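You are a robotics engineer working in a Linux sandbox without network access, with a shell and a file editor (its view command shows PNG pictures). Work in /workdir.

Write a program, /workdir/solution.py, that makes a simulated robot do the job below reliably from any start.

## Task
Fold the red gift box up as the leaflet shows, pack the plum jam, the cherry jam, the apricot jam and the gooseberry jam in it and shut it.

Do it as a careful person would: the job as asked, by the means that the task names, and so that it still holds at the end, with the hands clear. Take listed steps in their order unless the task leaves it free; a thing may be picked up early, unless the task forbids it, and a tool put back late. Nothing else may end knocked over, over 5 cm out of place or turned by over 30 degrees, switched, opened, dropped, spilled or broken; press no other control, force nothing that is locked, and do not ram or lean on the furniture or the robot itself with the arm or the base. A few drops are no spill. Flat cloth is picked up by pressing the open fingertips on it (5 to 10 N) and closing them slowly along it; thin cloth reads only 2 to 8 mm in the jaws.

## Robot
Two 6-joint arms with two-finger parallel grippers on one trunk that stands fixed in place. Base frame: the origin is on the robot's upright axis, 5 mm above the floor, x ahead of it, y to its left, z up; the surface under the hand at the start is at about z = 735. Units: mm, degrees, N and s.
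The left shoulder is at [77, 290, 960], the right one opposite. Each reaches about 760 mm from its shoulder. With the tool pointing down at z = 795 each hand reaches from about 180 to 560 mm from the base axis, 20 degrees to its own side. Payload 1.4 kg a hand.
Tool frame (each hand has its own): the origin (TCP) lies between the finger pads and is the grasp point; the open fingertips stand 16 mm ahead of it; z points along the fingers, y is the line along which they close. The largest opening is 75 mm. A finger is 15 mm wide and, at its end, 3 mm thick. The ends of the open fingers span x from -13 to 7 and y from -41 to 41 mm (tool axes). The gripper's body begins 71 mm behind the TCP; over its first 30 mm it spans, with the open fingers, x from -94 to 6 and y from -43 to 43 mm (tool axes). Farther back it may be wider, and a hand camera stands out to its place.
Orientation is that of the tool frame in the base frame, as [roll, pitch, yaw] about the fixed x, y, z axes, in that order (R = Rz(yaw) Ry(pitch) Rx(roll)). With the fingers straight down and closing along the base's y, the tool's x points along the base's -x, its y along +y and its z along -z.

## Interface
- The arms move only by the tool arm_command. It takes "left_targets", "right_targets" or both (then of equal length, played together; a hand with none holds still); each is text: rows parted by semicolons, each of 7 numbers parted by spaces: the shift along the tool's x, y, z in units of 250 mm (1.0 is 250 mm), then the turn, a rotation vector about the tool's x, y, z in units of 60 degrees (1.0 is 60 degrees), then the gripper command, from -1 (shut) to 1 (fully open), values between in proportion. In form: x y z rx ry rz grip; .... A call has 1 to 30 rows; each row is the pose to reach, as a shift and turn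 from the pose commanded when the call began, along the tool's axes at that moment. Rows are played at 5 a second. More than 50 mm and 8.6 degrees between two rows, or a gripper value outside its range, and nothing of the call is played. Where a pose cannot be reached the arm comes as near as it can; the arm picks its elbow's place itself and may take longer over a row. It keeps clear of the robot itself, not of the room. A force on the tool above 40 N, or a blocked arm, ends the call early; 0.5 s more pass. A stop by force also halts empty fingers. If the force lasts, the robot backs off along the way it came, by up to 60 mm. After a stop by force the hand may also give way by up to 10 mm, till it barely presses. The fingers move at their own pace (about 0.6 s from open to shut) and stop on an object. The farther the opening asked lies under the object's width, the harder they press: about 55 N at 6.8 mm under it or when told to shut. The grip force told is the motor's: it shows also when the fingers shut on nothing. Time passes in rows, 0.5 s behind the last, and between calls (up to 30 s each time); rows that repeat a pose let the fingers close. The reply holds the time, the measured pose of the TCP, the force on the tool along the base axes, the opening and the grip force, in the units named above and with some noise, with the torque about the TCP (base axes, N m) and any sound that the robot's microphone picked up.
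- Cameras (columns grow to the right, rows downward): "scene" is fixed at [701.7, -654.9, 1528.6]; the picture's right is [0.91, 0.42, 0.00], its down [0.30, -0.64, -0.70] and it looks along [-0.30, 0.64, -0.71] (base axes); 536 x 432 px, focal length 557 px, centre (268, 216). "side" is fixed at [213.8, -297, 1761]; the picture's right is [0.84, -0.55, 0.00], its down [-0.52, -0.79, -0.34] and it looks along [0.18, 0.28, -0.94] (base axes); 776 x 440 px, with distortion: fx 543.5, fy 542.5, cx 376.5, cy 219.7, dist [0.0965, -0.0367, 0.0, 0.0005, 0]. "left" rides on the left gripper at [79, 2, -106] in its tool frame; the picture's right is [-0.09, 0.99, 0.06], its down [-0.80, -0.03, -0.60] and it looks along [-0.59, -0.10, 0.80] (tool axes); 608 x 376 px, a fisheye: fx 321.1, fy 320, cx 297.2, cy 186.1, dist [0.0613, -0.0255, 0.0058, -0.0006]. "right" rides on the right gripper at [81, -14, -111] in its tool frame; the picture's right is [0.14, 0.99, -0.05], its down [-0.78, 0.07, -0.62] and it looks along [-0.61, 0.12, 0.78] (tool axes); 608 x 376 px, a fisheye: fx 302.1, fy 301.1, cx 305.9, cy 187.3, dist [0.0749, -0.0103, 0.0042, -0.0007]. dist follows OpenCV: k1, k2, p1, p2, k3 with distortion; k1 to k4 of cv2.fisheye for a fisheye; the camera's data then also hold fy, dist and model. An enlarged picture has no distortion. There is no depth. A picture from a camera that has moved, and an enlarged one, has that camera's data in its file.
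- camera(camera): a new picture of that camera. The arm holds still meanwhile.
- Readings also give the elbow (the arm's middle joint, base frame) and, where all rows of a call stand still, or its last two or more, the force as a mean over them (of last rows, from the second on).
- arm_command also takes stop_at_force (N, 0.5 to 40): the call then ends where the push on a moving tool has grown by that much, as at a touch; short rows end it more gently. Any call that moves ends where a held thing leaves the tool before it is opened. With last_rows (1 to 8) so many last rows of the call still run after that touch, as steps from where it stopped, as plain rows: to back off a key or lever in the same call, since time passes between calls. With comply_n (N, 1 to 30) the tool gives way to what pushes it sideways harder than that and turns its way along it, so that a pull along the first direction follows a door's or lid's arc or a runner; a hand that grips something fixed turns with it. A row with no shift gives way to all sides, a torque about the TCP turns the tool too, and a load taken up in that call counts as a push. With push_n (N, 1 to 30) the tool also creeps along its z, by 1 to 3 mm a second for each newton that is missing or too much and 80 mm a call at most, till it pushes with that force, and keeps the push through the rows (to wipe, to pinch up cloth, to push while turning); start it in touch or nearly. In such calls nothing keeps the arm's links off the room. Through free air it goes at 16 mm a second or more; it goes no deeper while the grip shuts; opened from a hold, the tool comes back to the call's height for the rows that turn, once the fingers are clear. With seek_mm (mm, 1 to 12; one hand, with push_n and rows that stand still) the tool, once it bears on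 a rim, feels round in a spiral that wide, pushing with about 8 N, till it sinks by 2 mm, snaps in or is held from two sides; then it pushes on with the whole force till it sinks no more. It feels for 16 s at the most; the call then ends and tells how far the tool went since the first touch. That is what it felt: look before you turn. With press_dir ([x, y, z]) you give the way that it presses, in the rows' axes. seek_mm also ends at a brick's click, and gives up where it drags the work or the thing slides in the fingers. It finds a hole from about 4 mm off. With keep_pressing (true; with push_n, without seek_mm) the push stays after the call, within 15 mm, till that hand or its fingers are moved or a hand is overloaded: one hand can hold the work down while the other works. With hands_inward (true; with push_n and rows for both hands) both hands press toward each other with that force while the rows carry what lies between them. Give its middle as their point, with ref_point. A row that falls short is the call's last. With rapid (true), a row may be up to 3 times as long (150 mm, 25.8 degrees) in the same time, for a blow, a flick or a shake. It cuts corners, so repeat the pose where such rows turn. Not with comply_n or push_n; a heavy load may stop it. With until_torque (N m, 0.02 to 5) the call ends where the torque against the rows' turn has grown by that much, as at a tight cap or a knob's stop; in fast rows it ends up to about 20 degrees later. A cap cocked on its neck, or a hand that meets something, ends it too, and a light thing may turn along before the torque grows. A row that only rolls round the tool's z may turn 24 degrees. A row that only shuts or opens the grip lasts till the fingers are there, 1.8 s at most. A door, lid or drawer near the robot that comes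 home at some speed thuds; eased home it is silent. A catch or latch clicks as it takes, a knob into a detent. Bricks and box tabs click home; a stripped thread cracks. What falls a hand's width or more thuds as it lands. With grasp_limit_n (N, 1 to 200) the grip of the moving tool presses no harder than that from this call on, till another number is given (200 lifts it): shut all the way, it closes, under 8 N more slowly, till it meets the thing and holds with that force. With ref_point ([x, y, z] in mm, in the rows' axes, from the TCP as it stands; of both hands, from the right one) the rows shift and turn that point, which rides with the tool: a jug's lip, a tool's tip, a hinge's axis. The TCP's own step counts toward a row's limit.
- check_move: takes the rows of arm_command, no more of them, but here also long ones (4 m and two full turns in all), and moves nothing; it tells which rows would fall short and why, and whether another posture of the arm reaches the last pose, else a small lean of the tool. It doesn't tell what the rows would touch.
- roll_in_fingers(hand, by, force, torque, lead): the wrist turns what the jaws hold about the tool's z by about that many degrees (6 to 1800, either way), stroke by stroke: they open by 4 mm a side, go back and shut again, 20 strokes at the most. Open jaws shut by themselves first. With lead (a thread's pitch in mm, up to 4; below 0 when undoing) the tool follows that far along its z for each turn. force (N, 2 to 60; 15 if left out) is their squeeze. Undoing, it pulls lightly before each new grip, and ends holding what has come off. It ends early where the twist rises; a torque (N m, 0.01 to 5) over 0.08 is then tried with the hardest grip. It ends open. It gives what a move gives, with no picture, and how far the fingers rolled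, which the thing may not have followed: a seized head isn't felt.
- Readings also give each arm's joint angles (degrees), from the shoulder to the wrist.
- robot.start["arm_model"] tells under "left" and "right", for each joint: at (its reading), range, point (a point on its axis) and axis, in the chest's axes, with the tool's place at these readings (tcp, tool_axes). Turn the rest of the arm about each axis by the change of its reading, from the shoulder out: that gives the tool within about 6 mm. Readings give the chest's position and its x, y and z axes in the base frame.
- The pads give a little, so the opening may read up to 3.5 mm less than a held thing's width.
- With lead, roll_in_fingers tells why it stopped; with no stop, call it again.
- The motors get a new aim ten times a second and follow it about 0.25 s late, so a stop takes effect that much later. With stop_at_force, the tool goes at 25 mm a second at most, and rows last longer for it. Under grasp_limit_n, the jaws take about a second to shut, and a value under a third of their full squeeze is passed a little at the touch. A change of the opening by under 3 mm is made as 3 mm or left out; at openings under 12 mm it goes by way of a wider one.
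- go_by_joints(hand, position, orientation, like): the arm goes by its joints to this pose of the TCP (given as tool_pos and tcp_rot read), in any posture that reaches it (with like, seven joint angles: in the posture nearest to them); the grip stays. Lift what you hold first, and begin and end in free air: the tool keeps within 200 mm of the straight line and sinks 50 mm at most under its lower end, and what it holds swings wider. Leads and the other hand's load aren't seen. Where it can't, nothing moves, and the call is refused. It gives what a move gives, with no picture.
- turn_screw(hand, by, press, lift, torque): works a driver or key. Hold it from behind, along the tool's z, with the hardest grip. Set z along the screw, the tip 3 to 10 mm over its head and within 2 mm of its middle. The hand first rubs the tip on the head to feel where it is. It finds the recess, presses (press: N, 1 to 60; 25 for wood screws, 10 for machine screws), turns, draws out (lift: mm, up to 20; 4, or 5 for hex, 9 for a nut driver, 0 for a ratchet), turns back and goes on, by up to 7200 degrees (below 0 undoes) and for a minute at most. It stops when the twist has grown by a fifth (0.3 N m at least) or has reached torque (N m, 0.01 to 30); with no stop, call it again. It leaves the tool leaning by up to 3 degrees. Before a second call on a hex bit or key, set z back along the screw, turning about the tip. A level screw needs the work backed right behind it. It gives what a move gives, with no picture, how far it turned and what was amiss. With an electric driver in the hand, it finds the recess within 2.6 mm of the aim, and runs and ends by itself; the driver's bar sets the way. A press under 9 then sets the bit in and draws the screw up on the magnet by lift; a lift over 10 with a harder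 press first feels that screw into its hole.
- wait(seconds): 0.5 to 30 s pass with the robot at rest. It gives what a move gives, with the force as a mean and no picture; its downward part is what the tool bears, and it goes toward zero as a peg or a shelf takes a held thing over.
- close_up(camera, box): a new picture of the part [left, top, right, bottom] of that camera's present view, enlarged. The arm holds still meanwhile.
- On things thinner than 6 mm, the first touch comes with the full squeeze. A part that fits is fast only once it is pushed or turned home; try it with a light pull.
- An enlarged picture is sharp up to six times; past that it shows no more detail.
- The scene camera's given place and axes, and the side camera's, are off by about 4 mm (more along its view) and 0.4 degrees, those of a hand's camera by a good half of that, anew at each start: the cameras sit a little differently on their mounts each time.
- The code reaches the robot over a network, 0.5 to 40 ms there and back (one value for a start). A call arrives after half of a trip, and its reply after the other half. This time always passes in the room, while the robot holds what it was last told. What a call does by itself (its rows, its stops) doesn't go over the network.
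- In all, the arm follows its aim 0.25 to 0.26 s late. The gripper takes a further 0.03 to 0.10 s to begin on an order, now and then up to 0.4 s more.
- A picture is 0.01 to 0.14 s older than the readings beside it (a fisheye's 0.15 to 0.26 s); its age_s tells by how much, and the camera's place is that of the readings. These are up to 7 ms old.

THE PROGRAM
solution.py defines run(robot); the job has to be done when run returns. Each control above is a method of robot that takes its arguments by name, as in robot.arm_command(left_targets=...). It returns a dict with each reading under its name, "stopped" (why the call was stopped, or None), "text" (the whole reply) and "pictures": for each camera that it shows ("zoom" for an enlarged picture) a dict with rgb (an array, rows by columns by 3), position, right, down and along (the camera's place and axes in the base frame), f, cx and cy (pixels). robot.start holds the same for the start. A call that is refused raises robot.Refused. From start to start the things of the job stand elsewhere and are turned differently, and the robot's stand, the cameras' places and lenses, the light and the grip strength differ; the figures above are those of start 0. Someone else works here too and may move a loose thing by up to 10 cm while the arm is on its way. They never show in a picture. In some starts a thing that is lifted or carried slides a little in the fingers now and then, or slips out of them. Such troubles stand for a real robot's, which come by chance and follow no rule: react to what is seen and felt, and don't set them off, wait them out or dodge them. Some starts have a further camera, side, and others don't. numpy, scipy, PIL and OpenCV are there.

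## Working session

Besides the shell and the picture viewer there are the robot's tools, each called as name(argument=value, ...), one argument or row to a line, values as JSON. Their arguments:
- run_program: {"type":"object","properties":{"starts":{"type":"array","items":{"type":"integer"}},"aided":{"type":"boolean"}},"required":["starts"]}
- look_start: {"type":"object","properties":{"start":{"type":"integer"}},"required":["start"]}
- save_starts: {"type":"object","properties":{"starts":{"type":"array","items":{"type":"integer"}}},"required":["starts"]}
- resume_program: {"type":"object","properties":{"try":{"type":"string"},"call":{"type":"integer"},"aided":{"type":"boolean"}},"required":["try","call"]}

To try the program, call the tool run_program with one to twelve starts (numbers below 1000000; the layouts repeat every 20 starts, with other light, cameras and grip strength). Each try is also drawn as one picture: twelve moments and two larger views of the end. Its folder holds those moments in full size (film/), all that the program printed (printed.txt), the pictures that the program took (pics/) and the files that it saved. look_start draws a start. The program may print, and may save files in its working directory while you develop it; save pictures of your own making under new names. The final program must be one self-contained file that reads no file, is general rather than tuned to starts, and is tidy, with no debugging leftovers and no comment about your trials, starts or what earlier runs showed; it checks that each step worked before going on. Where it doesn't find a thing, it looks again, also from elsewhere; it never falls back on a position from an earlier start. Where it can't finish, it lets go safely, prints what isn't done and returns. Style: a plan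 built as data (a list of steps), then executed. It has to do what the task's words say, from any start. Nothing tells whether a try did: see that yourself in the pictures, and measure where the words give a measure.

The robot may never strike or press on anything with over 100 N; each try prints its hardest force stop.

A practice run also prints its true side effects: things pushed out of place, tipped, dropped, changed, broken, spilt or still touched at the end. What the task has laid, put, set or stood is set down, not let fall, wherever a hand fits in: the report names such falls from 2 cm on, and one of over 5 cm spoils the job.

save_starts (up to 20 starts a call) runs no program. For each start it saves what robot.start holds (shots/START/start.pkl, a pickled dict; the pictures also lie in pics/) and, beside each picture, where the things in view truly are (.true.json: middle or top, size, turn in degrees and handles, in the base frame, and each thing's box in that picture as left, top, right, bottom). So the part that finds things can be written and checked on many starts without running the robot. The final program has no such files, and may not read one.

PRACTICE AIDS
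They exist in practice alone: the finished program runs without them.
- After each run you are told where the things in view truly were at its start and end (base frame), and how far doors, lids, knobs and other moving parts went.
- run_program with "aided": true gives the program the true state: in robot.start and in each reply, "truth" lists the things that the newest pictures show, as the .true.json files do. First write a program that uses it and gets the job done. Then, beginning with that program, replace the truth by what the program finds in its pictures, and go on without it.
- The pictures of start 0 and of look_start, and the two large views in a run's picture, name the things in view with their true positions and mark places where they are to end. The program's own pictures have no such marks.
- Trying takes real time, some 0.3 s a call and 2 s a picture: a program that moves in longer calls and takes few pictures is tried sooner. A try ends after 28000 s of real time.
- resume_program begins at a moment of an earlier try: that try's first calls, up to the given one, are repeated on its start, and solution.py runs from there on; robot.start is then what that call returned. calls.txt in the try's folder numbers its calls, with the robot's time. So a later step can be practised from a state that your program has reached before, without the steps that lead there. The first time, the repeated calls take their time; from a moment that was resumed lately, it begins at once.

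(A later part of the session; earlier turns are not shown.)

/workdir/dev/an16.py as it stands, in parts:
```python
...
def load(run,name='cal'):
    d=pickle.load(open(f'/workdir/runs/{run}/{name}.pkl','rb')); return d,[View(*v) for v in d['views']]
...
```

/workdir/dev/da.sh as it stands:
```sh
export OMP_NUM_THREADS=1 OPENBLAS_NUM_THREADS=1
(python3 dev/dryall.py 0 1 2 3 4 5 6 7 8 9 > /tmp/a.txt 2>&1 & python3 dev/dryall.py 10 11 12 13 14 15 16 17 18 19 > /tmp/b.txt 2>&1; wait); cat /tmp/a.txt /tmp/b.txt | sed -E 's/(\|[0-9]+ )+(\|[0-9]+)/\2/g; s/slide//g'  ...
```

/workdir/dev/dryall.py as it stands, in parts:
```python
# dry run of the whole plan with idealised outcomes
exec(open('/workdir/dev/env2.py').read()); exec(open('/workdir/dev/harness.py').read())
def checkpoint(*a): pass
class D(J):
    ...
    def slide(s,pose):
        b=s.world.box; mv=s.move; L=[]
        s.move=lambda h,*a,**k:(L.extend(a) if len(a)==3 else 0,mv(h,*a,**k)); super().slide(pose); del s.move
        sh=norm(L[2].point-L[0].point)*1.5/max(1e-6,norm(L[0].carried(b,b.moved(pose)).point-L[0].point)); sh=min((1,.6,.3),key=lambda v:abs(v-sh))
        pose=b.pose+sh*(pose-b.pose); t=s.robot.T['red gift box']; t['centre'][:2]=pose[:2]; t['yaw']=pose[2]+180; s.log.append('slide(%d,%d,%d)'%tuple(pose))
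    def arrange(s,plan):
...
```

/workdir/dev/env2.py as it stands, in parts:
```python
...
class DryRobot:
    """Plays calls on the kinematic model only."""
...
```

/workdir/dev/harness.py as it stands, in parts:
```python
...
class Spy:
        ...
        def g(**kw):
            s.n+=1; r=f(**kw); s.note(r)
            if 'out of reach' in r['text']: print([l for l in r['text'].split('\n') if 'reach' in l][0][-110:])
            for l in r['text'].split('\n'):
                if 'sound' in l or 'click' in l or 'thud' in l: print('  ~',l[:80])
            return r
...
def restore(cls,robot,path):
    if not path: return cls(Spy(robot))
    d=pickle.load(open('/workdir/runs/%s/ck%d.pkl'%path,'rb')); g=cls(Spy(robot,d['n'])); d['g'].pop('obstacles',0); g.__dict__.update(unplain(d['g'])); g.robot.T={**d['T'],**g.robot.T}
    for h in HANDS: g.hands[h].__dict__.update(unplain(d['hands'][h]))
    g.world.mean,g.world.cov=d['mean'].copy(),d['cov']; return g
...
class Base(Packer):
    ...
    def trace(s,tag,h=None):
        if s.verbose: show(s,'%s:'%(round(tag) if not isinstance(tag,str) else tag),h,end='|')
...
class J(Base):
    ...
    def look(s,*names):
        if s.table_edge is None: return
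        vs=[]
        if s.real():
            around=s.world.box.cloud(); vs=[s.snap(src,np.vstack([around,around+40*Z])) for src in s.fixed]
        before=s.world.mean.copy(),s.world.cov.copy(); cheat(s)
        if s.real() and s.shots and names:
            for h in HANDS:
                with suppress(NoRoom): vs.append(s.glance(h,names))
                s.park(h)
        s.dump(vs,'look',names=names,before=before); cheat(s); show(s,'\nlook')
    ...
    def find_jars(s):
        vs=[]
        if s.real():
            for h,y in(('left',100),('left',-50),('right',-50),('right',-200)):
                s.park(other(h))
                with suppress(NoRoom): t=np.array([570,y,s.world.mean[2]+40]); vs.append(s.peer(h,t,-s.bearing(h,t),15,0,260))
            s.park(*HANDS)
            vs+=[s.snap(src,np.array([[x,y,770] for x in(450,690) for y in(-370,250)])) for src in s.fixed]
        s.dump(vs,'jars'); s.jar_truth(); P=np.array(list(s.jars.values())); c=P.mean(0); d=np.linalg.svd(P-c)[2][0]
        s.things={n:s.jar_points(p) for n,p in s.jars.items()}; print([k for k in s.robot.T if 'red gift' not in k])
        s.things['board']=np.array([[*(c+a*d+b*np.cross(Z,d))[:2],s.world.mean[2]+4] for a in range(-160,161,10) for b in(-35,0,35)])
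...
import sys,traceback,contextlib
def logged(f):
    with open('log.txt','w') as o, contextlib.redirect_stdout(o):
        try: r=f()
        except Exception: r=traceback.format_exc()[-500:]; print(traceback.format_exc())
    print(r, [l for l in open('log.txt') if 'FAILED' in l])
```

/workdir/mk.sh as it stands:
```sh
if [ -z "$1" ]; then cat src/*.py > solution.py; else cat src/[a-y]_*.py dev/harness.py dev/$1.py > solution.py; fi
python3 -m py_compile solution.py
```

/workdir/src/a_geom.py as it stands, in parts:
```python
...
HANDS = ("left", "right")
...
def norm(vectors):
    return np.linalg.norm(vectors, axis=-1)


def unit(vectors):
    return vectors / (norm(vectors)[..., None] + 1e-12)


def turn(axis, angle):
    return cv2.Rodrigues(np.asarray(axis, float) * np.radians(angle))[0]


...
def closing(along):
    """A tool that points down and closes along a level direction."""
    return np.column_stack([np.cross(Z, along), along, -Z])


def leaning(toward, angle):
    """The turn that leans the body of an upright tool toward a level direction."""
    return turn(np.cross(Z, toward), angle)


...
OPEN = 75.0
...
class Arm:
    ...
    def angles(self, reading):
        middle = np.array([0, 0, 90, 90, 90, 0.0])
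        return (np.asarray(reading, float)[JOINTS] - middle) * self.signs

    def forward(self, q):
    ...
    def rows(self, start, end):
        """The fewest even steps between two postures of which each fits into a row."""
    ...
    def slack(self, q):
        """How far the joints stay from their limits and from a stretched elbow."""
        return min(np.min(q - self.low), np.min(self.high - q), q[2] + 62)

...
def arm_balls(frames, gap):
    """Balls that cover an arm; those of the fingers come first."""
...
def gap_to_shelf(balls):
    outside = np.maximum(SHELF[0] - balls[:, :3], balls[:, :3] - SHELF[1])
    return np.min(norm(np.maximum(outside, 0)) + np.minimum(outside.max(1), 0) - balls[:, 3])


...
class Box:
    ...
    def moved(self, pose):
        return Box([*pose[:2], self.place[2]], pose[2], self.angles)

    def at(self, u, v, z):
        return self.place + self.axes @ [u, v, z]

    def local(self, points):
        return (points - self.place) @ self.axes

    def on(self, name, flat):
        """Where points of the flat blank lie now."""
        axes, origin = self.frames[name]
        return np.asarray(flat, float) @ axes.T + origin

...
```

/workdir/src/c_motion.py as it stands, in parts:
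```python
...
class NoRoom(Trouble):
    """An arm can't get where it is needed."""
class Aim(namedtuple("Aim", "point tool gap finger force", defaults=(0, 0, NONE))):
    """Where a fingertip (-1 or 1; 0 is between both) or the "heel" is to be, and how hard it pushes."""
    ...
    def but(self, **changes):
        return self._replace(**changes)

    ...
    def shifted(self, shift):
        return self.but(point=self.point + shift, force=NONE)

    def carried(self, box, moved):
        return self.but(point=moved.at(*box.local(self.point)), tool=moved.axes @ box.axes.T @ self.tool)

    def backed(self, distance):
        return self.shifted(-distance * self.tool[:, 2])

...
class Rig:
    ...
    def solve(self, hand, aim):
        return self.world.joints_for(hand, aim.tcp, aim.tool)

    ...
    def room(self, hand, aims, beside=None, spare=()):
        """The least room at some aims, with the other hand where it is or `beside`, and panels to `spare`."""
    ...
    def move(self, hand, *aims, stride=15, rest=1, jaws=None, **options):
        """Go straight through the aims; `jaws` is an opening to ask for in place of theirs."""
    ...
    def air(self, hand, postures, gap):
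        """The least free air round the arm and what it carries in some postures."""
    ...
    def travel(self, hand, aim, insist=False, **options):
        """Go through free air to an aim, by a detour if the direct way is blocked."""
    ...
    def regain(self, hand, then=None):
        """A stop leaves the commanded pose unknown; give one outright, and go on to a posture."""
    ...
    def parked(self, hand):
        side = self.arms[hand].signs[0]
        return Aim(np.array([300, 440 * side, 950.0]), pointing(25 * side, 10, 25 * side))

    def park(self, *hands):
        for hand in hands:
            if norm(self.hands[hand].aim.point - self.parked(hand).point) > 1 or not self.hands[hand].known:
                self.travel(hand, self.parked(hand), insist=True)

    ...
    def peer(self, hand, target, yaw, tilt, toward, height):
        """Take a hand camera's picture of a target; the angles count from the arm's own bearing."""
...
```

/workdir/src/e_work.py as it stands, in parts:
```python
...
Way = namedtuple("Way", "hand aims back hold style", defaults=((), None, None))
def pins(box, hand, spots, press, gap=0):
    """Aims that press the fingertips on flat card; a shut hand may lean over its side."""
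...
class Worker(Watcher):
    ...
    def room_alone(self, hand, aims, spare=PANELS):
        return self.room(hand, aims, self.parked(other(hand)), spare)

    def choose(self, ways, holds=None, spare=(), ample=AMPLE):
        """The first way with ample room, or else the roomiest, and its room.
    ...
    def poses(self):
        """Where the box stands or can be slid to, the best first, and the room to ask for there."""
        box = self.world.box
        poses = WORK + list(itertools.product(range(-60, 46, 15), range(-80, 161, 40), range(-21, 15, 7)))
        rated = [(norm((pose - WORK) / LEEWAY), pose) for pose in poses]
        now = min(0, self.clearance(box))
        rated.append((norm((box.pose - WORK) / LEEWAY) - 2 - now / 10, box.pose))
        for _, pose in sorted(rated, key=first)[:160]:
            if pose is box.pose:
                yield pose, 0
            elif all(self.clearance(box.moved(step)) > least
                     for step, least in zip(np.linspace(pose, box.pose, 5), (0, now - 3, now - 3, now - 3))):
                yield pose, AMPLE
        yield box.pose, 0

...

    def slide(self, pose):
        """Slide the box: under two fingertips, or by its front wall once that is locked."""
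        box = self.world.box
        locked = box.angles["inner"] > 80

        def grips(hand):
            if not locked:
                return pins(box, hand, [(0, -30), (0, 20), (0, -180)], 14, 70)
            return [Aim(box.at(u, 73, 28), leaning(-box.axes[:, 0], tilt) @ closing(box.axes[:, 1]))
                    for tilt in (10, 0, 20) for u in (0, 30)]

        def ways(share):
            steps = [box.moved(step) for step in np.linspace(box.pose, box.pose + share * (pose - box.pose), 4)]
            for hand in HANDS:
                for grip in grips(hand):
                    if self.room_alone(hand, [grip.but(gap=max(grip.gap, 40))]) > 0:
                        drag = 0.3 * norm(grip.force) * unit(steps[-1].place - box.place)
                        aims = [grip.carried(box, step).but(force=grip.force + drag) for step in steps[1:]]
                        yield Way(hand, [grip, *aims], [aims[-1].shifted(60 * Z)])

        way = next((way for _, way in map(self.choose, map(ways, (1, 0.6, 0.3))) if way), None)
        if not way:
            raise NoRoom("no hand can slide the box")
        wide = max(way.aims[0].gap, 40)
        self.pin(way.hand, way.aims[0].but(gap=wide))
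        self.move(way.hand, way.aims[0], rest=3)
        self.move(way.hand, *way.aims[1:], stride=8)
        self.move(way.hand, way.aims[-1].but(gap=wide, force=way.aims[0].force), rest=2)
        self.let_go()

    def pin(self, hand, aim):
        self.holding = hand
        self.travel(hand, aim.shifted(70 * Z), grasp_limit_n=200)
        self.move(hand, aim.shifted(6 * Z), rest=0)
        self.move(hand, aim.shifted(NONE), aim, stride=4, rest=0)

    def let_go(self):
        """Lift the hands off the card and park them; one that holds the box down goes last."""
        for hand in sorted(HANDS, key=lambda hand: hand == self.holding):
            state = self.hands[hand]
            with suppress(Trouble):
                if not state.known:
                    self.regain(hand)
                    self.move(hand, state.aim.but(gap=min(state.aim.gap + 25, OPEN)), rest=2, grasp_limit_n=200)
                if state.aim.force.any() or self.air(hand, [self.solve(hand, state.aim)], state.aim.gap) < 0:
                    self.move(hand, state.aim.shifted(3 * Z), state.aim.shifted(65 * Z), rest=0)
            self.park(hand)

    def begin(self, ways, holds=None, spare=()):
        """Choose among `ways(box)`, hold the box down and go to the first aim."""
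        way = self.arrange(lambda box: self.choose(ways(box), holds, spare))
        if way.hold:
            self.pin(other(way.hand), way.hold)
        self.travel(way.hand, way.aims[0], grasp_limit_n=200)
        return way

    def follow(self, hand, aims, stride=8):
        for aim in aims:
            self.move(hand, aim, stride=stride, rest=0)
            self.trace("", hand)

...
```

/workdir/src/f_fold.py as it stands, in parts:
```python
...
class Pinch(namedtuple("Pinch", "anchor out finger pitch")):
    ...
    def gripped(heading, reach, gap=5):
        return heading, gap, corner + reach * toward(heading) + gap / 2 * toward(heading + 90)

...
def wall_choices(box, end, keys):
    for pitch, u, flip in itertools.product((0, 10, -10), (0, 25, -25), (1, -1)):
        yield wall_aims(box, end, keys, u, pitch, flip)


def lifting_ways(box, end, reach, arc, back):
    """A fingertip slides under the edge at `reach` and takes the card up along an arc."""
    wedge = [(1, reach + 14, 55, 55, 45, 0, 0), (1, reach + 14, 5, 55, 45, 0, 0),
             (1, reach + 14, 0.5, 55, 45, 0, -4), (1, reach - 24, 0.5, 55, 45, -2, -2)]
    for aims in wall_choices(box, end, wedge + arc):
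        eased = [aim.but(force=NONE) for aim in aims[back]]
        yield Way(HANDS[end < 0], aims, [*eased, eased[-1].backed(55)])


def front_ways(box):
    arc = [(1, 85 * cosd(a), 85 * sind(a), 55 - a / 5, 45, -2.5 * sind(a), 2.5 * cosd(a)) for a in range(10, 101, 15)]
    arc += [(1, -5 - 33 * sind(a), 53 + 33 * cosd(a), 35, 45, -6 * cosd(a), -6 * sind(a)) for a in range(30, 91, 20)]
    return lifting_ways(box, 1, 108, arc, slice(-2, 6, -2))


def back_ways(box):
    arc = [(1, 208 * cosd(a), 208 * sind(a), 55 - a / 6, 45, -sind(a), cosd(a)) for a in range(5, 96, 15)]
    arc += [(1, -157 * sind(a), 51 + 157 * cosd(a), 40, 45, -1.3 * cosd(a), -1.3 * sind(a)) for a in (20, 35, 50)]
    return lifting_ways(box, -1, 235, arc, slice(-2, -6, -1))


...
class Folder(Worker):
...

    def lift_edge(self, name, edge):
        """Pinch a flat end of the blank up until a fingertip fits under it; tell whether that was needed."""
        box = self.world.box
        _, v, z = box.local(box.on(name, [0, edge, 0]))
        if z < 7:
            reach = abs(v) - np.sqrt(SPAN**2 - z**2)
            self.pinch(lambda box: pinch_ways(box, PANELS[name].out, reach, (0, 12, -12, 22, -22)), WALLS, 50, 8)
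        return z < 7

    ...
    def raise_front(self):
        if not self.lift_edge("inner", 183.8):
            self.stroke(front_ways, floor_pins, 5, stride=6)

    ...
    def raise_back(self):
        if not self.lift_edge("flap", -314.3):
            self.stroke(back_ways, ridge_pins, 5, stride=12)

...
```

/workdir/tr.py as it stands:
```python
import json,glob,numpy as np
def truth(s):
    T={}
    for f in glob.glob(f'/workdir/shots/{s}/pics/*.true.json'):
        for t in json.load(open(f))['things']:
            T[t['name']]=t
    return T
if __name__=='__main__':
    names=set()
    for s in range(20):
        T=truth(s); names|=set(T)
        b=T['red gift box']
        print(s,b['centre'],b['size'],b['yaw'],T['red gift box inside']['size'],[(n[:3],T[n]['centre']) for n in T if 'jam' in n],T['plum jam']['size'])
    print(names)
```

run_program(
  starts=[1,9,15],
  aided=true,
)

```text
start 1: the program ran to its end; ended at 111 s after 76 calls; force stops 0; side effects: none; picture: runs/067_start1/film.png
truly, at the start (base frame, mm): red gift box middle [309.0, -135.0, 738.0], turned -174.0 degrees; plum jam middle [514.0, -102.0, 764.0], turned -155.0 degrees; red gift box inside top [309.0, -137.0, 739.0], turned -174.0 degrees; cherry jam middle [527.0, -22.0, 764.0], turned 135.0 degrees; apricot jam middle [500.0, -177.0, 764.0], turned 175.0 degrees; gooseberry jam middle [527.0, 50.0, 764.0], turned -23.0 degrees; red gift box lid middle [331.0, -333.0, 738.0], turned to 0.0 degrees (shut 90.0, open 0.0); red gift box left lid wing middle [437.0, -325.0, 738.0], turned to 0.0 degrees (shut 90.0, open 0.0); red gift box back wall middle [320.0, -237.0, 738.0], turned to -0.0 degrees (shut 90.0, open 0.0); red gift box lid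 flap middle [341.0, -425.0, 738.0], turned to 0.0 degrees (shut 90.0, open 0.0); red gift box left back ear middle [437.0, -224.0, 738.0], turned to 0.0 degrees (shut 90.0, open 0.0); red gift box right lid wing middle [226.0, -348.0, 738.0], turned to 0.0 degrees (shut 90.0, open 0.0); red gift box right back ear middle [204.0, -249.0, 738.0], turned to 0.0 degrees (shut 90.0, open 0.0); red gift box left side middle [426.0, -123.0, 738.0], turned to 0.0 degrees (shut 90.0, open 0.0); red gift box right side middle [193.0, -148.0, 738.0], turned to 0.0 degrees (shut 90.0, open 0.0); jam board middle [526.0, -69.0, 741.0], turned -95.0 degrees
truly, at the end (base frame, mm): red gift box middle [309.0, -135.0, 738.0], turned -174.0 degrees; plum jam middle [514.0, -102.0, 764.0], turned -155.0 degrees; red gift box inside top [309.0, -137.0, 739.0], turned -174.0 degrees; cherry jam middle [527.0, -22.0, 764.0], turned 135.0 degrees; apricot jam middle [500.0, -177.0, 764.0], turned 175.0 degrees; gooseberry jam middle [527.0, 50.0, 764.0], turned -23.0 degrees; red gift box lid flap middle [341.0, -425.0, 738.0], turned to 0.0 degrees (shut 90.0, open 0.0); red gift box lid middle [331.0, -333.0, 738.0], turned to 0.0 degrees (shut 90.0, open 0.0); red gift box right lid wing middle [226.0, -348.0, 738.0], turned to 0.0 degrees (shut 90.0, open 0.0); red gift box left lid wing middle [437.0, -325.0, 738.0], turned to 0.0 degrees (shut 90.0, open 0.0); red gift box back wall middle [320.0, -237.0, 738.0], turned to -0.0 degrees (shut 90.0, open 0.0); red gift box right back ear middle [204.0, -249.0, 738.0], turned to 0.0 degrees (shut 90.0, open 0.0); red gift box left back ear middle [437.0, -224.0, 738.0], turned to 0.0 degrees (shut 90.0, open 0.0); red gift box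 right side middle [193.0, -148.0, 738.0], turned to 0.0 degrees (shut 90.0, open 0.0); red gift box left side middle [426.0, -123.0, 738.0], turned to 0.0 degrees (shut 90.0, open 0.0)
truly, parts that move: red gift box lid turns from 90 (shut) to 0 (open) degrees: 0 at the start, 0 to 0 on the way, 0 at the end; red gift box left lid wing turns from 90 (shut) to 0 (open) degrees: 0 at the start, 0 to 0 on the way, 0 at the end; red gift box back wall turns from 90 (shut) to 0 (open) degrees: -0 at the start, -0 to -0 on the way, -0 at the end; red gift box lid flap turns from 90 (shut) to 0 (open) degrees: 0 at the start, 0 to 0 on the way, 0 at the end; red gift box left back ear turns from 90 (shut) to 0 (open) degrees: 0 at the start, 0 to 0 on the way, 0 at the end; red gift box right lid wing turns from 90 (shut) to 0 (open) degrees: 0 at the start, 0 to 0 on the way, 0 at the end; red gift box right back ear turns from 90 (shut) to 0 (open) degrees: 0 at the start, 0 to 0 on the way, 0 at the end; red gift box left side turns from 90 (shut) to 0 (open) degrees: 0 at the start, 0 to 0 on the way, 0 at the end
False ['FAILED 0 find the blank\n']

start 9: the program ran to its end; ended at 911 s after 546 calls; force stops 0; side effects: none; picture: runs/067_start9/film.png
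truly, at the start (base frame, mm): red gift box middle [355.0, -14.0, 748.0], turned 133.0 degrees; plum jam middle [538.0, -191.0, 776.0], turned -179.0 degrees; red gift box inside top [353.0, -16.0, 749.0], turned 133.0 degrees; cherry jam middle [535.0, -124.0, 776.0], turned 28.0 degrees; apricot jam middle [494.0, -259.0, 776.0], turned -74.0 degrees; gooseberry jam middle [559.0, -54.0, 776.0], turned -47.0 degrees; red gift box left lid wing middle [281.0, -231.0, 748.0], turned to 0.0 degrees (shut 90.0, open 0.0); red gift box left back ear middle [361.0, -169.0, 748.0], turned to 0.0 degrees (shut 90.0, open 0.0); red gift box lid middle [210.0, -151.0, 748.0], turned to -0.0 degrees (shut 90.0, open 0.0); red gift box right side middle [274.0, 71.0, 748.0], turned to 0.0 degrees (shut 90.0, open 0.0); red gift box right back ear middle [200.0, 1.0, 748.0], turned to 0.0 degrees (shut 90.0, open 0.0); red gift box back wall middle [280.0, -85.0, 748.0], turned to -0.0 degrees (shut 90.0, open 0.0); red gift box lid flap middle [142.0, -215.0, 748.0], turned to 0.0 degrees (shut 90.0, open 0.0); red gift box left side middle [435.0, -100.0, 748.0], turned to -0.0 degrees (shut 90.0, open 0.0); red gift box right front ear middle [349.0, 141.0, 748.0], turned to -0.0 degrees (shut 90.0, open 0.0); red gift box front wall middle [429.0, 56.0, 748.0], turned to -0.0 degrees (shut 90.0, open 0.0)
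truly, at the end (base frame, mm): red gift box middle [358.0, 15.0, 748.0], turned 152.0 degrees; plum jam middle [538.0, -191.0, 776.0], turned -179.0 degrees; red gift box inside top [358.0, 13.0, 749.0], turned 152.0 degrees; cherry jam middle [535.0, -124.0, 776.0], turned 28.0 degrees; apricot jam middle [494.0, -259.0, 776.0], turned -74.0 degrees; gooseberry jam middle [559.0, -54.0, 776.0], turned -47.0 degrees; red gift box lid flap middle [222.0, -243.0, 748.0], turned to 0.0 degrees (shut 90.0, open 0.0); red gift box left lid wing middle [358.0, -214.0, 748.0], turned to 0.0 degrees (shut 90.0, open 0.0); red gift box right front ear middle [303.0, 160.0, 748.0], turned to 0.0 degrees (shut 90.0, open 0.0); red gift box lid middle [265.0, -161.0, 748.0], turned to -0.0 degrees (shut 90.0, open 0.0); red gift box inner wall middle [433.0, 156.0, 748.0], turned to -0.0 degrees (shut 90.0, open 0.0); red gift box wall top middle [420.0, 131.0, 748.0], turned to -0.0 degrees (shut 90.0, open 0.0); red gift box left back ear middle [414.0, -130.0, 748.0], turned to 0.0 degrees (shut 90.0, open 0.0); red gift box front wall middle [406.0, 105.0, 748.0], turned to 0.0 degrees (shut 90.0, open 0.0); red gift box right lid wing middle [170.0, -114.0, 748.0], turned to 0.0 degrees (shut 90.0, open 0.0); red gift box back wall middle [311.0, -76.0, 748.0], turned to 0.0 degrees (shut 90.0, open 0.0)
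truly, parts that move: red gift box left lid wing turns from 90 (shut) to 0 (open) degrees: 0 at the start, 0 to 0 on the way, 0 at the end; red gift box left back ear turns from 90 (shut) to 0 (open) degrees: 0 at the start, 0 to 0 on the way, 0 at the end; red gift box lid turns from 90 (shut) to 0 (open) degrees: -0 at the start, -0 to -0 on the way, -0 at the end; red gift box right side turns from 90 (shut) to 0 (open) degrees: 0 at the start, 0 to 0 on the way, 0 at the end; red gift box right back ear turns from 90 (shut) to 0 (open) degrees: 0 at the start, 0 to 0 on the way, 0 at the end; red gift box back wall turns from 90 (shut) to 0 (open) degrees: -0 at the start, -0 to -0 on the way, 0 at the end; red gift box lid flap turns from 90 (shut) to 0 (open) degrees: 0 at the start, 0 to 0 on the way, 0 at the end; red gift box left side turns from 90 (shut) to 0 (open) degrees: -0 at the start, -0 to -0 on the way, 0 at the end
False ['FAILED 2 raise the left side\n']

start 15: the program ran to its end; ended at 1224 s after 644 calls; force stops 1, the hardest at 40 N; side effects: jam box lid is still touched; jam box flap is still touched; jam box right side is still touched; picture: runs/067_start15/film.png
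truly, at the start (base frame, mm): red gift box middle [425.0, 3.0, 733.0], turned 177.0 degrees; plum jam middle [651.0, -5.0, 760.0], turned 67.0 degrees; red gift box inside top [425.0, 1.0, 735.0], turned 177.0 degrees; cherry jam middle [626.0, -93.0, 760.0], turned -158.0 degrees; apricot jam middle [653.0, 79.0, 760.0], turned 142.0 degrees; gooseberry jam middle [634.0, -163.0, 760.0], turned -135.0 degrees; red gift box right lid wing middle [307.0, -193.0, 733.0], turned to 0.0 degrees (shut 90.0, open 0.0); red gift box lid middle [414.0, -196.0, 733.0], turned to 0.0 degrees (shut 90.0, open 0.0); red gift box right front ear middle [314.0, 112.0, 733.0], turned to -0.0 degrees (shut 90.0, open 0.0); red gift box wall top middle [432.0, 134.0, 733.0], turned to -0.0 degrees (shut 90.0, open 0.0); red gift box inner wall middle [434.0, 162.0, 733.0], turned to -0.0 degrees (shut 90.0, open 0.0); red gift box front wall middle [431.0, 105.0, 733.0], turned to -0.0 degrees (shut 90.0, open 0.0); red gift box right back ear middle [302.0, -92.0, 733.0], turned to 0.0 degrees (shut 90.0, open 0.0); red gift box back wall middle [419.0, -99.0, 733.0], turned to -0.0 degrees (shut 90.0, open 0.0); red gift box lid flap middle [408.0, -288.0, 733.0], turned to 0.0 degrees (shut 90.0, open 0.0); red gift box right side middle [308.0, 9.0, 733.0], turned to 0.0 degrees (shut 90.0, open 0.0)
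truly, at the end (base frame, mm): red gift box middle [189.0, -286.0, 739.0], turned -159.0 degrees; plum jam middle [651.0, -5.0, 760.0], turned 67.0 degrees; red gift box inside top [190.0, -287.0, 741.0], turned -159.0 degrees; cherry jam middle [626.0, -93.0, 760.0], turned -158.0 degrees; apricot jam middle [653.0, 79.0, 760.0], turned 142.0 degrees; gooseberry jam middle [634.0, -163.0, 760.0], turned -135.0 degrees; red gift box lid flap middle [259.0, -447.0, 925.0], turned to 23.3 degrees (shut 90.0, open 0.0); red gift box lid middle [245.0, -421.0, 839.0], turned to 27.6 degrees (shut 90.0, open 0.0); red gift box left lid wing middle [345.0, -384.0, 837.0], turned to 0.1 degrees (shut 90.0, open 0.0); red gift box right lid wing middle [146.0, -459.0, 847.0], turned to 1.3 degrees (shut 90.0, open 0.0); red gift box back wall middle [224.0, -376.0, 758.0], turned to 36.3 degrees (shut 90.0, open 0.0); red gift box left back ear middle [274.0, -326.0, 765.0], turned to 99.2 degrees (shut 90.0, open 0.0); red gift box right back ear middle [155.0, -371.0, 770.0], turned to 99.2 degrees (shut 90.0, open 0.0); red gift box left side middle [276.0, -252.0, 761.0], turned to 89.6 degrees (shut 90.0, open 0.0); red gift box right side middle [104.0, -317.0, 769.0], turned to 89.7 degrees (shut 90.0, open 0.0); red gift box wall top middle [165.0, -215.0, 788.0], turned to 93.0 degrees (shut 90.0, open 0.0)
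truly, parts that move: red gift box right lid wing turns from 90 (shut) to 0 (open) degrees: 0 at the start, 0 to 1.3 on the way, 1.3 at the end; red gift box lid turns from 90 (shut) to 0 (open) degrees: 0 at the start, -0.1 to 27.6 on the way, 27.6 at the end; red gift box right front ear turns from 90 (shut) to 0 (open) degrees: -0 at the start, -26.4 to 141.1 on the way, 89.6 at the end; red gift box wall top turns from 90 (shut) to 0 (open) degrees: -0 at the start, -0.2 to 93.1 on the way, 93 at the end; red gift box inner wall turns from 90 (shut) to 0 (open) degrees: -0 at the start, -0 to 111.4 on the way, 86.2 at the end; red gift box front wall turns from 90 (shut) to 0 (open) degrees: -0 at the start, -1.4 to 91.2 on the way, 89.5 at the end; red gift box right back ear turns from 90 (shut) to 0 (open) degrees: 0 at the start, -26.8 to 172 on the way, 99.2 at the end; red gift box back wall turns from 90 (shut) to 0 (open) degrees: -0 at the start, -0.7 to 36.3 on the way, 36.3 at the end
False ['FAILED 13 fold the left wing in\n']
```

```bash
cd /workdir; cat runs/067_start1/log.txt | cut -c1-200; grep -v '^$' runs/067_start9/log.txt | cut -c1-160 | head -22; echo; grep -v '^$' runs/067_start15/log.txt | grep -v '^-3:' | sed 's/: *[lr]([^)]*)|//g; s/ [lr]([^)]*)//g' | cut -c1-330 | head -90
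```

```text
== 0 find the blank
d as far as the arm can: row 10 (row 10: the arm would meet the robot's body; short by 6.0 mm and 3.0 degrees)
find the blank: the right arm stopped: out of reach
d as far as the arm can: row 10 (row 10: the arm would meet the robot's body; short by 6.0 mm and 3.0 degrees)
find the blank: the right arm stopped: out of reach
cpu 2 [ck 76 0]
FAILED 0 find the blank
== 0 find the blank
look box=355,-14,-47
cpu 2 [ck 48 0]
== 1 find the jams
['plum jam', 'cherry jam', 'apricot jam', 'gooseberry jam', 'jam board', 'gift box leaflet']
look 
cpu 0 [ck 66 1]
== 2 raise the left side
look box=355,-9,-46
look box=356,-2,-45
look box=358,1,-44
look box=358,3,-43
look box=361,8,-43
raise the left side: the box doesn't slide where it should
look 
look box=364,10,-42
look 
look box=363,10,-42
look 
look box=363,11,-41
raise the left side: the box doesn't slide where it should
look 

== 0 find the blank
look box=425,3,-3
cpu 2 [ck 45 0]
== 1 find the jams
['plum jam', 'cherry jam', 'apricot jam', 'gooseberry jam', 'jam board']
look 
cpu 0 [ck 63 1]
== 2 raise the left side
look box=371,-16,0
look box=370,-16,0 LS=16
look box=370,-16,0 LS=28
look box=366,-16,-1 LS=71 LFE=-1 LBE=-1
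look box=362,-15,-1 LS=87 LFE=-8 LBE=-8
cpu 2 [ck 189 2]
== 3 raise the right side
look RS=17
look RS=31
look box=364,-15,-1 RS=75 RFE=-1 RBE=-1
look RS=88 RFE=-10 RBE=-10
cpu 2 [ck 302 3]
== 4 fold the left front ear in
: box=364,-14,-1|: LS=85|: LS=83 LFE=34|: LS=82 LFE=71|: LS=88 LFE=100|: LFE=113|: LS=87 LFE=127|: LS=86 LFE=136|
look LS=82 LFE=81
cpu 1 [ck 333 4]
== 5 fold the right front ear in
: box=364,-13,-1|: RS=82|: RS=85 RFE=33|: RS=90 RFE=68|: RS=92 RFE=100|: RFE=114|: RS=90 RFE=128|: RS=89 RFE=140|
look RS=87 RFE=84
cpu 1 [ck 360 5]
== 6 fold the left back ear in
: LBE=30|: LS=83 LBE=63|: box=364,-14,-1 front=-1 top=1 inner=1 LS=85 LBE=102|: LS=84 LBE=111|: LBE=115|: box=357,-13,-4 front=0 top=0 inner=0 back=-1 LS=83 LBE=117|
look box=354,-13,-5 front=-1 back=0 LS=80 LBE=71
cpu 1 [ck 391 6]
== 7 fold the right back ear in
: front=0|: front=-1 RS=78 RBE=22|: inner=1 RS=90 RBE=48|: box=354,-14,-5 LBE=70 RS=92 RBE=99|: RBE=111|: RBE=124|: RS=91 RBE=136|
look RS=88 RBE=81
cpu 1 [ck 418 7]
== 8 raise the front wall
look box=355,-15,-4 top=2 inner=10 LS=84 LFE=74
: box=355,-14,-4|: front=2 top=3 inner=12|: front=9 top=6 inner=15|: front=20 top=7 inner=16|: front=34 top=8 LS=82 LFE=75|: front=50 LS=80 LFE=78 RS=87|: front=65 LS=79 LFE=83 RS=86 RFE=86|: front=81 LFE=88 RFE=88|: front=90 top=11 inner=20 LFE=92 RFE=90|: front=91 top=18 inner=27 LFE=93 RFE=99|: top=33 inner=29 LFE=96 RS=85 RF
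look box=355,-14,-4 front=52 top=34 inner=20 LS=85 LFE=84 RFE=84
cpu 1 [ck 479 8]
== 9 roll the front wall over till it locks
: box=355,-15,-4|: front=80 top=38 inner=21 LFE=88 RS=84 RFE=88|: front=91 top=60 inner=34 LFE=95 RS=85 RFE=96|: top=64 inner=52 LS=86 RS=86 RFE=95|: front=90 top=79 inner=75 LS=88 LFE=92 RS=88 RFE=92|: top=81 inner=83 LS=89 LFE=91 RS=89 RFE=91|: top=70 inner=110 LS=88 LFE=90 RFE=90|: top=75 inner=105 LS=89|  ~ heard: click, cli
: top=80 inner=100|: top=83 inner=97|: top=88 inner=93|
look box=354,-15,-4 front=89 top=91 inner=89
cpu 1 [ck 516 9]
== 10 crease the left back ear
: front=90 inner=88|: LBE=85|: LBE=145|: box=354,-14,-5 LS=90 LBE=172|
look box=353,-14,-5 front=89 LBE=100
cpu 0 [ck 539 10]
== 11 crease the right back ear
: front=90|: RBE=86|: top=92 RS=90 RBE=142|: box=354,-14,-4 inner=87 RBE=172|
look top=93 inner=86 RBE=99
cpu 0 [ck 562 11]
== 12 raise the back wall
look flap=24
: box=353,-16,-4|raise the back wall: the right arm stopped: stopped in row 4 (right hand): the force on the tool passed its limit at 40 N (the readings are from after the stop); the commanded pose is now the measured one
look box=190,-285,21 tilt5 back=34 lid=24 flap=26 LBE=99 RW=1
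cpu 1 [ck 614 12]
== 13 fold the left wing in
fold the left wing in: no hand can slide the box
look box=190,-285,21 tilt4 lid=26 flap=24
fold the left wing in: no hand can slide the box
look back=35 lid=27
fold the left wing in: no hand can slide the box
look box=190,-285,21 tilt3
fold the left wing in: no hand can slide the box
look box=189,-285,21 tilt3 back=36 flap=23
fold the left wing in: no hand can slide the box
look box=189,-286,21 tilt3 lid=28
cpu 2 [ck 644 13]
FAILED 13 fold the left wing in
```

```bash
cd /workdir && for s in 1 9 15; do ls -l --time-style=full-iso runs/067_start$s/pics | awk '{print $7}' | sort | sed -n '2p;$p' | cut -c1-8 | tr '\n' ' '; ls runs/067_start$s/pics/*.png | wc -l; done; grep -A7 '^== 12' runs/067_start15/log.txt | cut -c1-700; sed -n '596,604p' runs/067_start15/calls.txt | cut -c1-150; cat > dev/an34.py <<'E'
exec(open('/workdir/dev/env2.py').read())
for r,n in(('067_start9',66),('067_start15',63)):
    d=pickle.load(open(f'runs/{r}/ck{n}.pkl','rb')); print(d['mean'][:4],d['T']['red gift box']['centre'],d['T']['jam board'],d['T'].get('gift box leaflet'))
E
python3 dev/an34.py
```

```text
00:00:00 00:00:00 28
00:00:00 00:00:00 142
00:00:00 00:00:00 122
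== 12 raise the back wall
-3: box=354,-16,-4 r(-2,-245,-3 g66)|-3:  r(-1,-246,-3 g64)|0: flap=4 r(-1,-245,-2 g64)|4: flap=10 r(-1,-244,-2 g64)|8: flap=16 r(-1,-244,-2 g63)|12: flap=22 r(-2,-244,-2 g63)|16: flap=28 r(-1,-243,-2 g62)|20: flap=34 r(-1,-243,-2 g61)|24: flap=41 r(-1,-243,-2 g60)|28: flap=46 r(0,-242,-2 g59)|28: flap=47 r(0,-242,-2 g59)|
look flap=24
: box=353,-16,-4 r(0,-326,4 g45)|:  r(3,-328,0 g45)|raise the back wall: the right arm stopped: stopped in row 4 (right hand): the force on the tool passed its limit at 40 N (the readings are from after the stop); the commanded pose is now the measured one

look box=190,-285,21 tilt5 back=34 lid=24 flap=26 LBE=99 RW=1
cpu 1 [ck 614 12]

596 1113.7 s arm_command
597 1115.2 s arm_command
598 1116.0 s go_by_joints
599 1117.3 s arm_command
600 1119.8 s arm_command
601 1120.6 s go_by_joints
602 1121.9 s arm_command
603 1123.6 s arm_command
604 1127.0 s arm_command
[355.  -14.  745.8 -47. ] [355.0, -14.0, 748.0] {'name': 'jam board', 'centre': [536.0, -163.0, 751.0], 'size': [335.0, 65.0, 8.0], 'yaw': -107.0, 'tilt': 0, 'foot_top_z': [746.0, 755.0]} {'name': 'gift box leaflet', 'centre': [744.0, -87.0, 879.0], 'size': [420.0, 193.0, 265.0], 'yaw': -99.0, 'tilt': 0, 'foot_top_z': [746.0, 1012.0]}
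[425.    3.  732.5  -3. ] [425.0, 3.0, 733.0] {'name': 'jam board', 'centre': [638.0, -55.0, 735.0], 'size': [332.0, 61.0, 8.0], 'yaw': -92.0, 'tilt': 0, 'foot_top_z': [732.0, 739.0]} None
```

View /workdir/runs/067_start9/film.png

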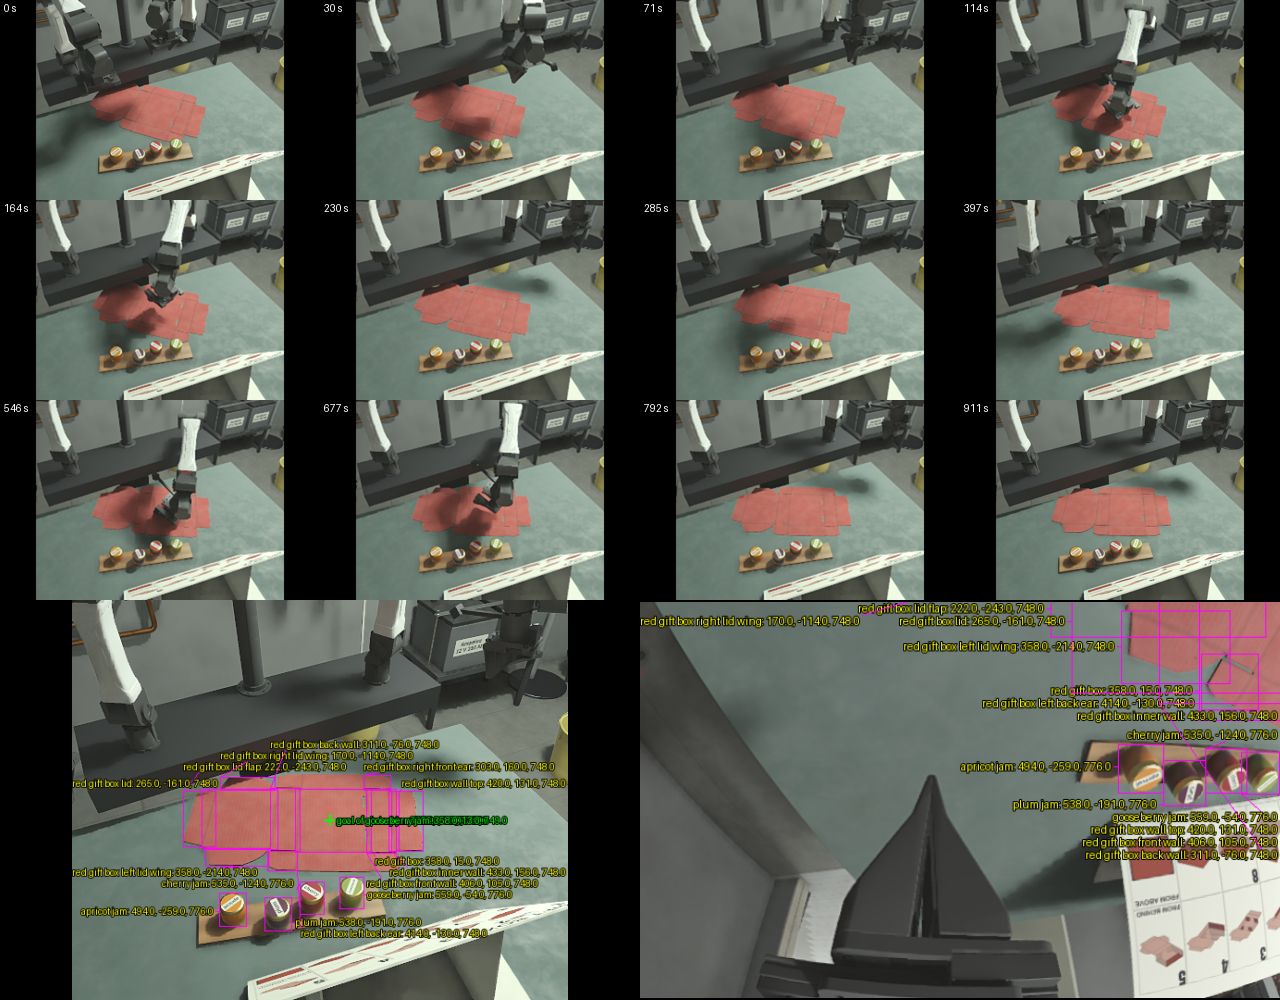

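```bash
cd /workdir && python3 - <<'E'
p='src/e_work.py'; s=open(p).read()
a=s.index('    def slide('); b=s.index('    def pin(')
s=s[:a]+'''    def sliding_ways(self, box, pose):
        """Two fingertips drag flat card, to and fro if it is to turn; a locked front wall is gripped."""
        locked = box.angles["inner"] > 80
        legs = 2 if locked else int(abs(pose[2] - box.yaw) / 7 - norm(pose[:2] - box.place[:2]) / 50 + 0.6)
        steps = [box.moved(step) for step in np.linspace(box.pose, pose, max(legs, 1) + 2)]
        if legs > 0 and not locked:
            steps[1:-1] = [step.moved([*step.at(0, 25 * (-1) ** k, 0)[:2], step.yaw]) for k, step in enumerate(steps[1:-1])]
        for hand in HANDS:
            grips = [Aim(box.at(u, 73, 28), leaning(-box.axes[:, 0], tilt) @ closing(box.axes[:, 1]))
                     for tilt in (10, 0, 20) for u in (0, 30)]
            for grip in grips if locked else pins(box, hand, [(0, -30), (0, 20), (0, -180)], 14, 70):
                if self.room_alone(hand, [grip.but(gap=max(grip.gap, 40))]) > 0:
                    aims = [grip.carried(box, end).but(force=grip.force + 0.4 * norm(grip.force) * unit(end.place - start.place))
                            for start, end in zip(steps, steps[1:])]
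                    yield Way(hand, [grip, *aims], [aims[-1].shifted(60 * Z)])

    def slide(self, pose):
        """Slide the box to a pose, or as far toward it as one hand can."""
        box = self.world.box
        ways = (self.choose(self.sliding_ways(box, box.pose + share * (pose - box.pose)))[1] for share in (1, 0.6, 0.3))
        way = next(filter(None, ways), None)
        if not way:
            raise NoRoom("no hand can slide the box")
        wide = max(way.aims[0].gap, 40)
        self.trace(f"slide {pose}")
        self.pin(way.hand, way.aims[0].but(gap=wide))
        self.move(way.hand, way.aims[0], rest=3)
        self.follow(way.hand, way.aims[1:], stride=10)
        self.move(way.hand, way.aims[-1].but(gap=wide, force=way.aims[0].force), rest=2)
        self.let_go()

'''+s[b:]
a=s.index('    def let_go('); b=s.index('    def begin(')
s=s[:a]+'''    def let_go(self):
        """Draw the hands off the card and park them; one that holds the box down goes last."""
        for hand in sorted(HANDS, key=lambda hand: hand == self.holding):
            state = self.hands[hand]
            if not state.known:
                self.regain(hand)
                with suppress(Trouble):
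                    self.move(hand, state.aim.but(gap=min(state.aim.gap + 25, OPEN)), rest=2, grasp_limit_n=200)
            aim = state.aim.shifted(3 * Z)
            if state.aim.force.any() or self.air(hand, [self.solve(hand, aim)], aim.gap) < 0:
                exits = [[aim.backed(back), aim.backed(back).shifted((70 - back / 2) * Z)] for back in (50, 25, 0)]
                with suppress(Trouble):
                    self.move(hand, aim, *max(exits, key=lambda aims: min(self.room(hand, aims), 0)), rest=0)
            self.park(hand)

'''+s[b:]
open(p,'w').write(s)
p='src/c_motion.py'; s=open(p).read()
s=s.replace('self.travel(hand, self.parked(hand), insist=True)','self.travel(hand, self.parked(hand).but(gap=self.hands[hand].aim.gap), insist=True)')
open(p,'w').write(s)
p='src/f_fold.py'; s=open(p).read()
a=s.index('def lifting_ways('); b=s.index('    for aims in wall_choices(box, end, wedge')
s=s[:a]+'''def edge_of(box, name):
    """How far along the box and how high the outer edge of the inner wall or of the flap is."""
    return box.local(box.on(name, [0, {"inner": 183.8, "flap": -314.3}[name], 0]))[1:]


def lifting_ways(box, name, arc, back):
    """A fingertip slides under the raised edge of a panel and takes the card up along an arc."""
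    v, z = edge_of(box, name)
    end, reach, low = int(np.sign(v)), abs(v) - 76.5, max(0.4 * z, z - 12)
    wedge = [(1, reach + ahead, low + up, 55, 45, push, 0) for ahead, up, push in ((16, 50, 0), (16, 0, 0), (-23, 0, -1))]
'''+s[b:]
s=s.replace('lifting_ways(box, 1, 108, arc, slice(-2, 6, -2))','lifting_ways(box, "inner", arc, slice(-2, 5, -2))').replace('lifting_ways(box, -1, 235, arc,','lifting_ways(box, "flap", arc,')
s=s.replace('''    def lift_edge(self, name, edge):''','''    def lift_edge(self, name):''').replace('''        box = self.world.box
        _, v, z = box.local(box.on(name, [0, edge, 0]))
        if z < 7:''','''        v, z = edge_of(self.world.box, name)
        if z < 8:''').replace('return z < 7','return z < 8').replace('lift_edge("inner", 183.8)','lift_edge("inner")').replace('lift_edge("flap", -314.3)','lift_edge("flap")')
open(p,'w').write(s)
p='src/d_watch.py'; s=open(p).read()
s=s.replace('with suppress(NoRoom):','with suppress(Trouble):'); open(p,'w').write(s)
p='dev/dryall.py'; s=open(p).read()
a=s.index('        b=s.world.box; mv'); b=s.index('t=s.robot.T[\'red gift box\']')
s=s[:a]+'''        sw=s.sliding_ways; L=[]; s.sliding_ways=lambda b,p:(L.append(p),sw(b,p))[1]; super().slide(pose); del s.sliding_ways; pose=L[-1]; '''+s[b:]
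open(p,'w').write(s)
p='dev/harness.py'; s=open(p).read()
s=s.replace("""print([k for k in s.robot.T if 'red gift' not in k])""","""t=s.robot.T.get('jam board')
        if t: c=np.array(t['centre']); d=turn(Z,t['yaw'])[:,0]""")
open(p,'w').write(s)
E
cat > dev/an35.py <<'E'
exec(open('/workdir/dev/env2.py').read()); exec(open('/workdir/dev/harness.py').read())
r=DryRobot(1); g=r.g=restore(J,r,('067_start1',76)); g.park(*HANDS); box=g.world.box; pl=g.play
def play(h,P,**k):
    a=g.arms[h]; Q=[g.hands[h].told]+[q for q,_ in P]; Q=np.vstack([a.rows(x,y) for x,y in zip(Q,Q[1:])])
    print([int(gap_to_shelf(arm_balls(a.forward(q),0)[:-2])) for q in Q],Q[-1].round()); pl(h,P,**k)
g.play=play; g.snap=lambda h:0; h='right'
middle=min((20, -90), key=lambda v: norm(box.at(0, v, 0) - g.arms[h].foot))
for along,*an in g.GAUGE_VIEWS:
    try: g.peer(h,box.at(0,middle+along,0),*an)
    except NoRoom: print('no')
E
python3 dev/an35.py; sed -n '26,40p' runs/067_start1/calls.txt | tr '\n' ';'
```

```text
[157, 156, 155, 153, 147, 134, 119, 119] [-18. -29.  37. -26.   0.  -2.]
[119, 120, 121, 122, 125, 127, 131, 135, 139, 144, 149, 154, 153, 153] [ 16.  -3.  31. -25.  26. 114.]
[147, 133, 119, 106, 93, 80, 68, 57, 47, 38, 28, 28] [-43. -78.  77. -42. -11.  20.]
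[36, 45, 56, 67, 77, 84, 90, 92, 92, 92] [-63.  -1.  30. -27. -24.  18.]
[88, 84, 81, 77, 74, 71, 69, 67, 66, 66, 66, 66, 68, 70, 72, 76, 76] [-50. -18.  43. -33. -24. -90.]
[80, 85, 90, 96, 102, 108, 115, 121, 126, 130, 130] [ 34.  -4.  32. -27.  26. -17.]
26 33.2 s camera;27 38.2 s arm_command;28 40.3 s arm_command;29 41.8 s wait;30 41.9 s camera;31 45.2 s arm_command;32 46.8 s wait;33 46.8 s camera;34 49.4 s arm_command;35 50.1 s go_by_joints;36 51.6 s arm_command;37 52.5 s arm_command;38 53.3 s go_by_joints;39 54.6 s arm_command;40 58.0 s arm_command;
```

```bash
cd /workdir && python3 - <<'E'
p='src/a_geom.py'; s=open(p).read()
s=s.replace('''from their limits and from a stretched elbow."""
        return min(np.min(q - self.low), np.min(self.high - q), q[2] + 62)''','''from their limits, from a stretched elbow and from folding into the arm's foot."""
        return min(np.min(q - self.low), np.min(self.high - q), q[2] + 62, q[1] + 62)'''); open(p,'w').write(s)
p='dev/harness.py'; s=open(p).read()
s=s.replace("def logged(f):\n","def logged(f):\n    t0=time.time()\n").replace("print(r, [l","print(r,time.strftime('%T'),'%.0fs'%(time.time()-t0), [l")
s+='''def pick_ck(robot,*cks):
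    """The checkpoint whose time matches this resumed moment."""
    if robot.start['t']<1: return None
    return min(cks,key=lambda c:abs(pickle.load(open('/workdir/runs/%s/ck%d.pkl'%c,'rb'))['reading']['t']-robot.start['t']))
'''
open(p,'w').write(s)
E
cat > dev/x7.py <<'E'
CK={('067_start9',66):2,('067_start15',562):12}
def run(robot):
    c=pick_ck(robot,*CK); g=restore(J,robot,c); logged(lambda: steps(g,CK.get(c,0)))
E
sh mk.sh x7; python3 dev/dryall.py 9 | cut -c1-300
```

```text
9 10s |0 |1 |2 slide(358,15,-7) |3 r5 |4 |5 |6 |7 |8 |9 |10 |11 |12 |13 |14 |15 slide(358,-25,0) |16 no free way for the right arm FAIL
```

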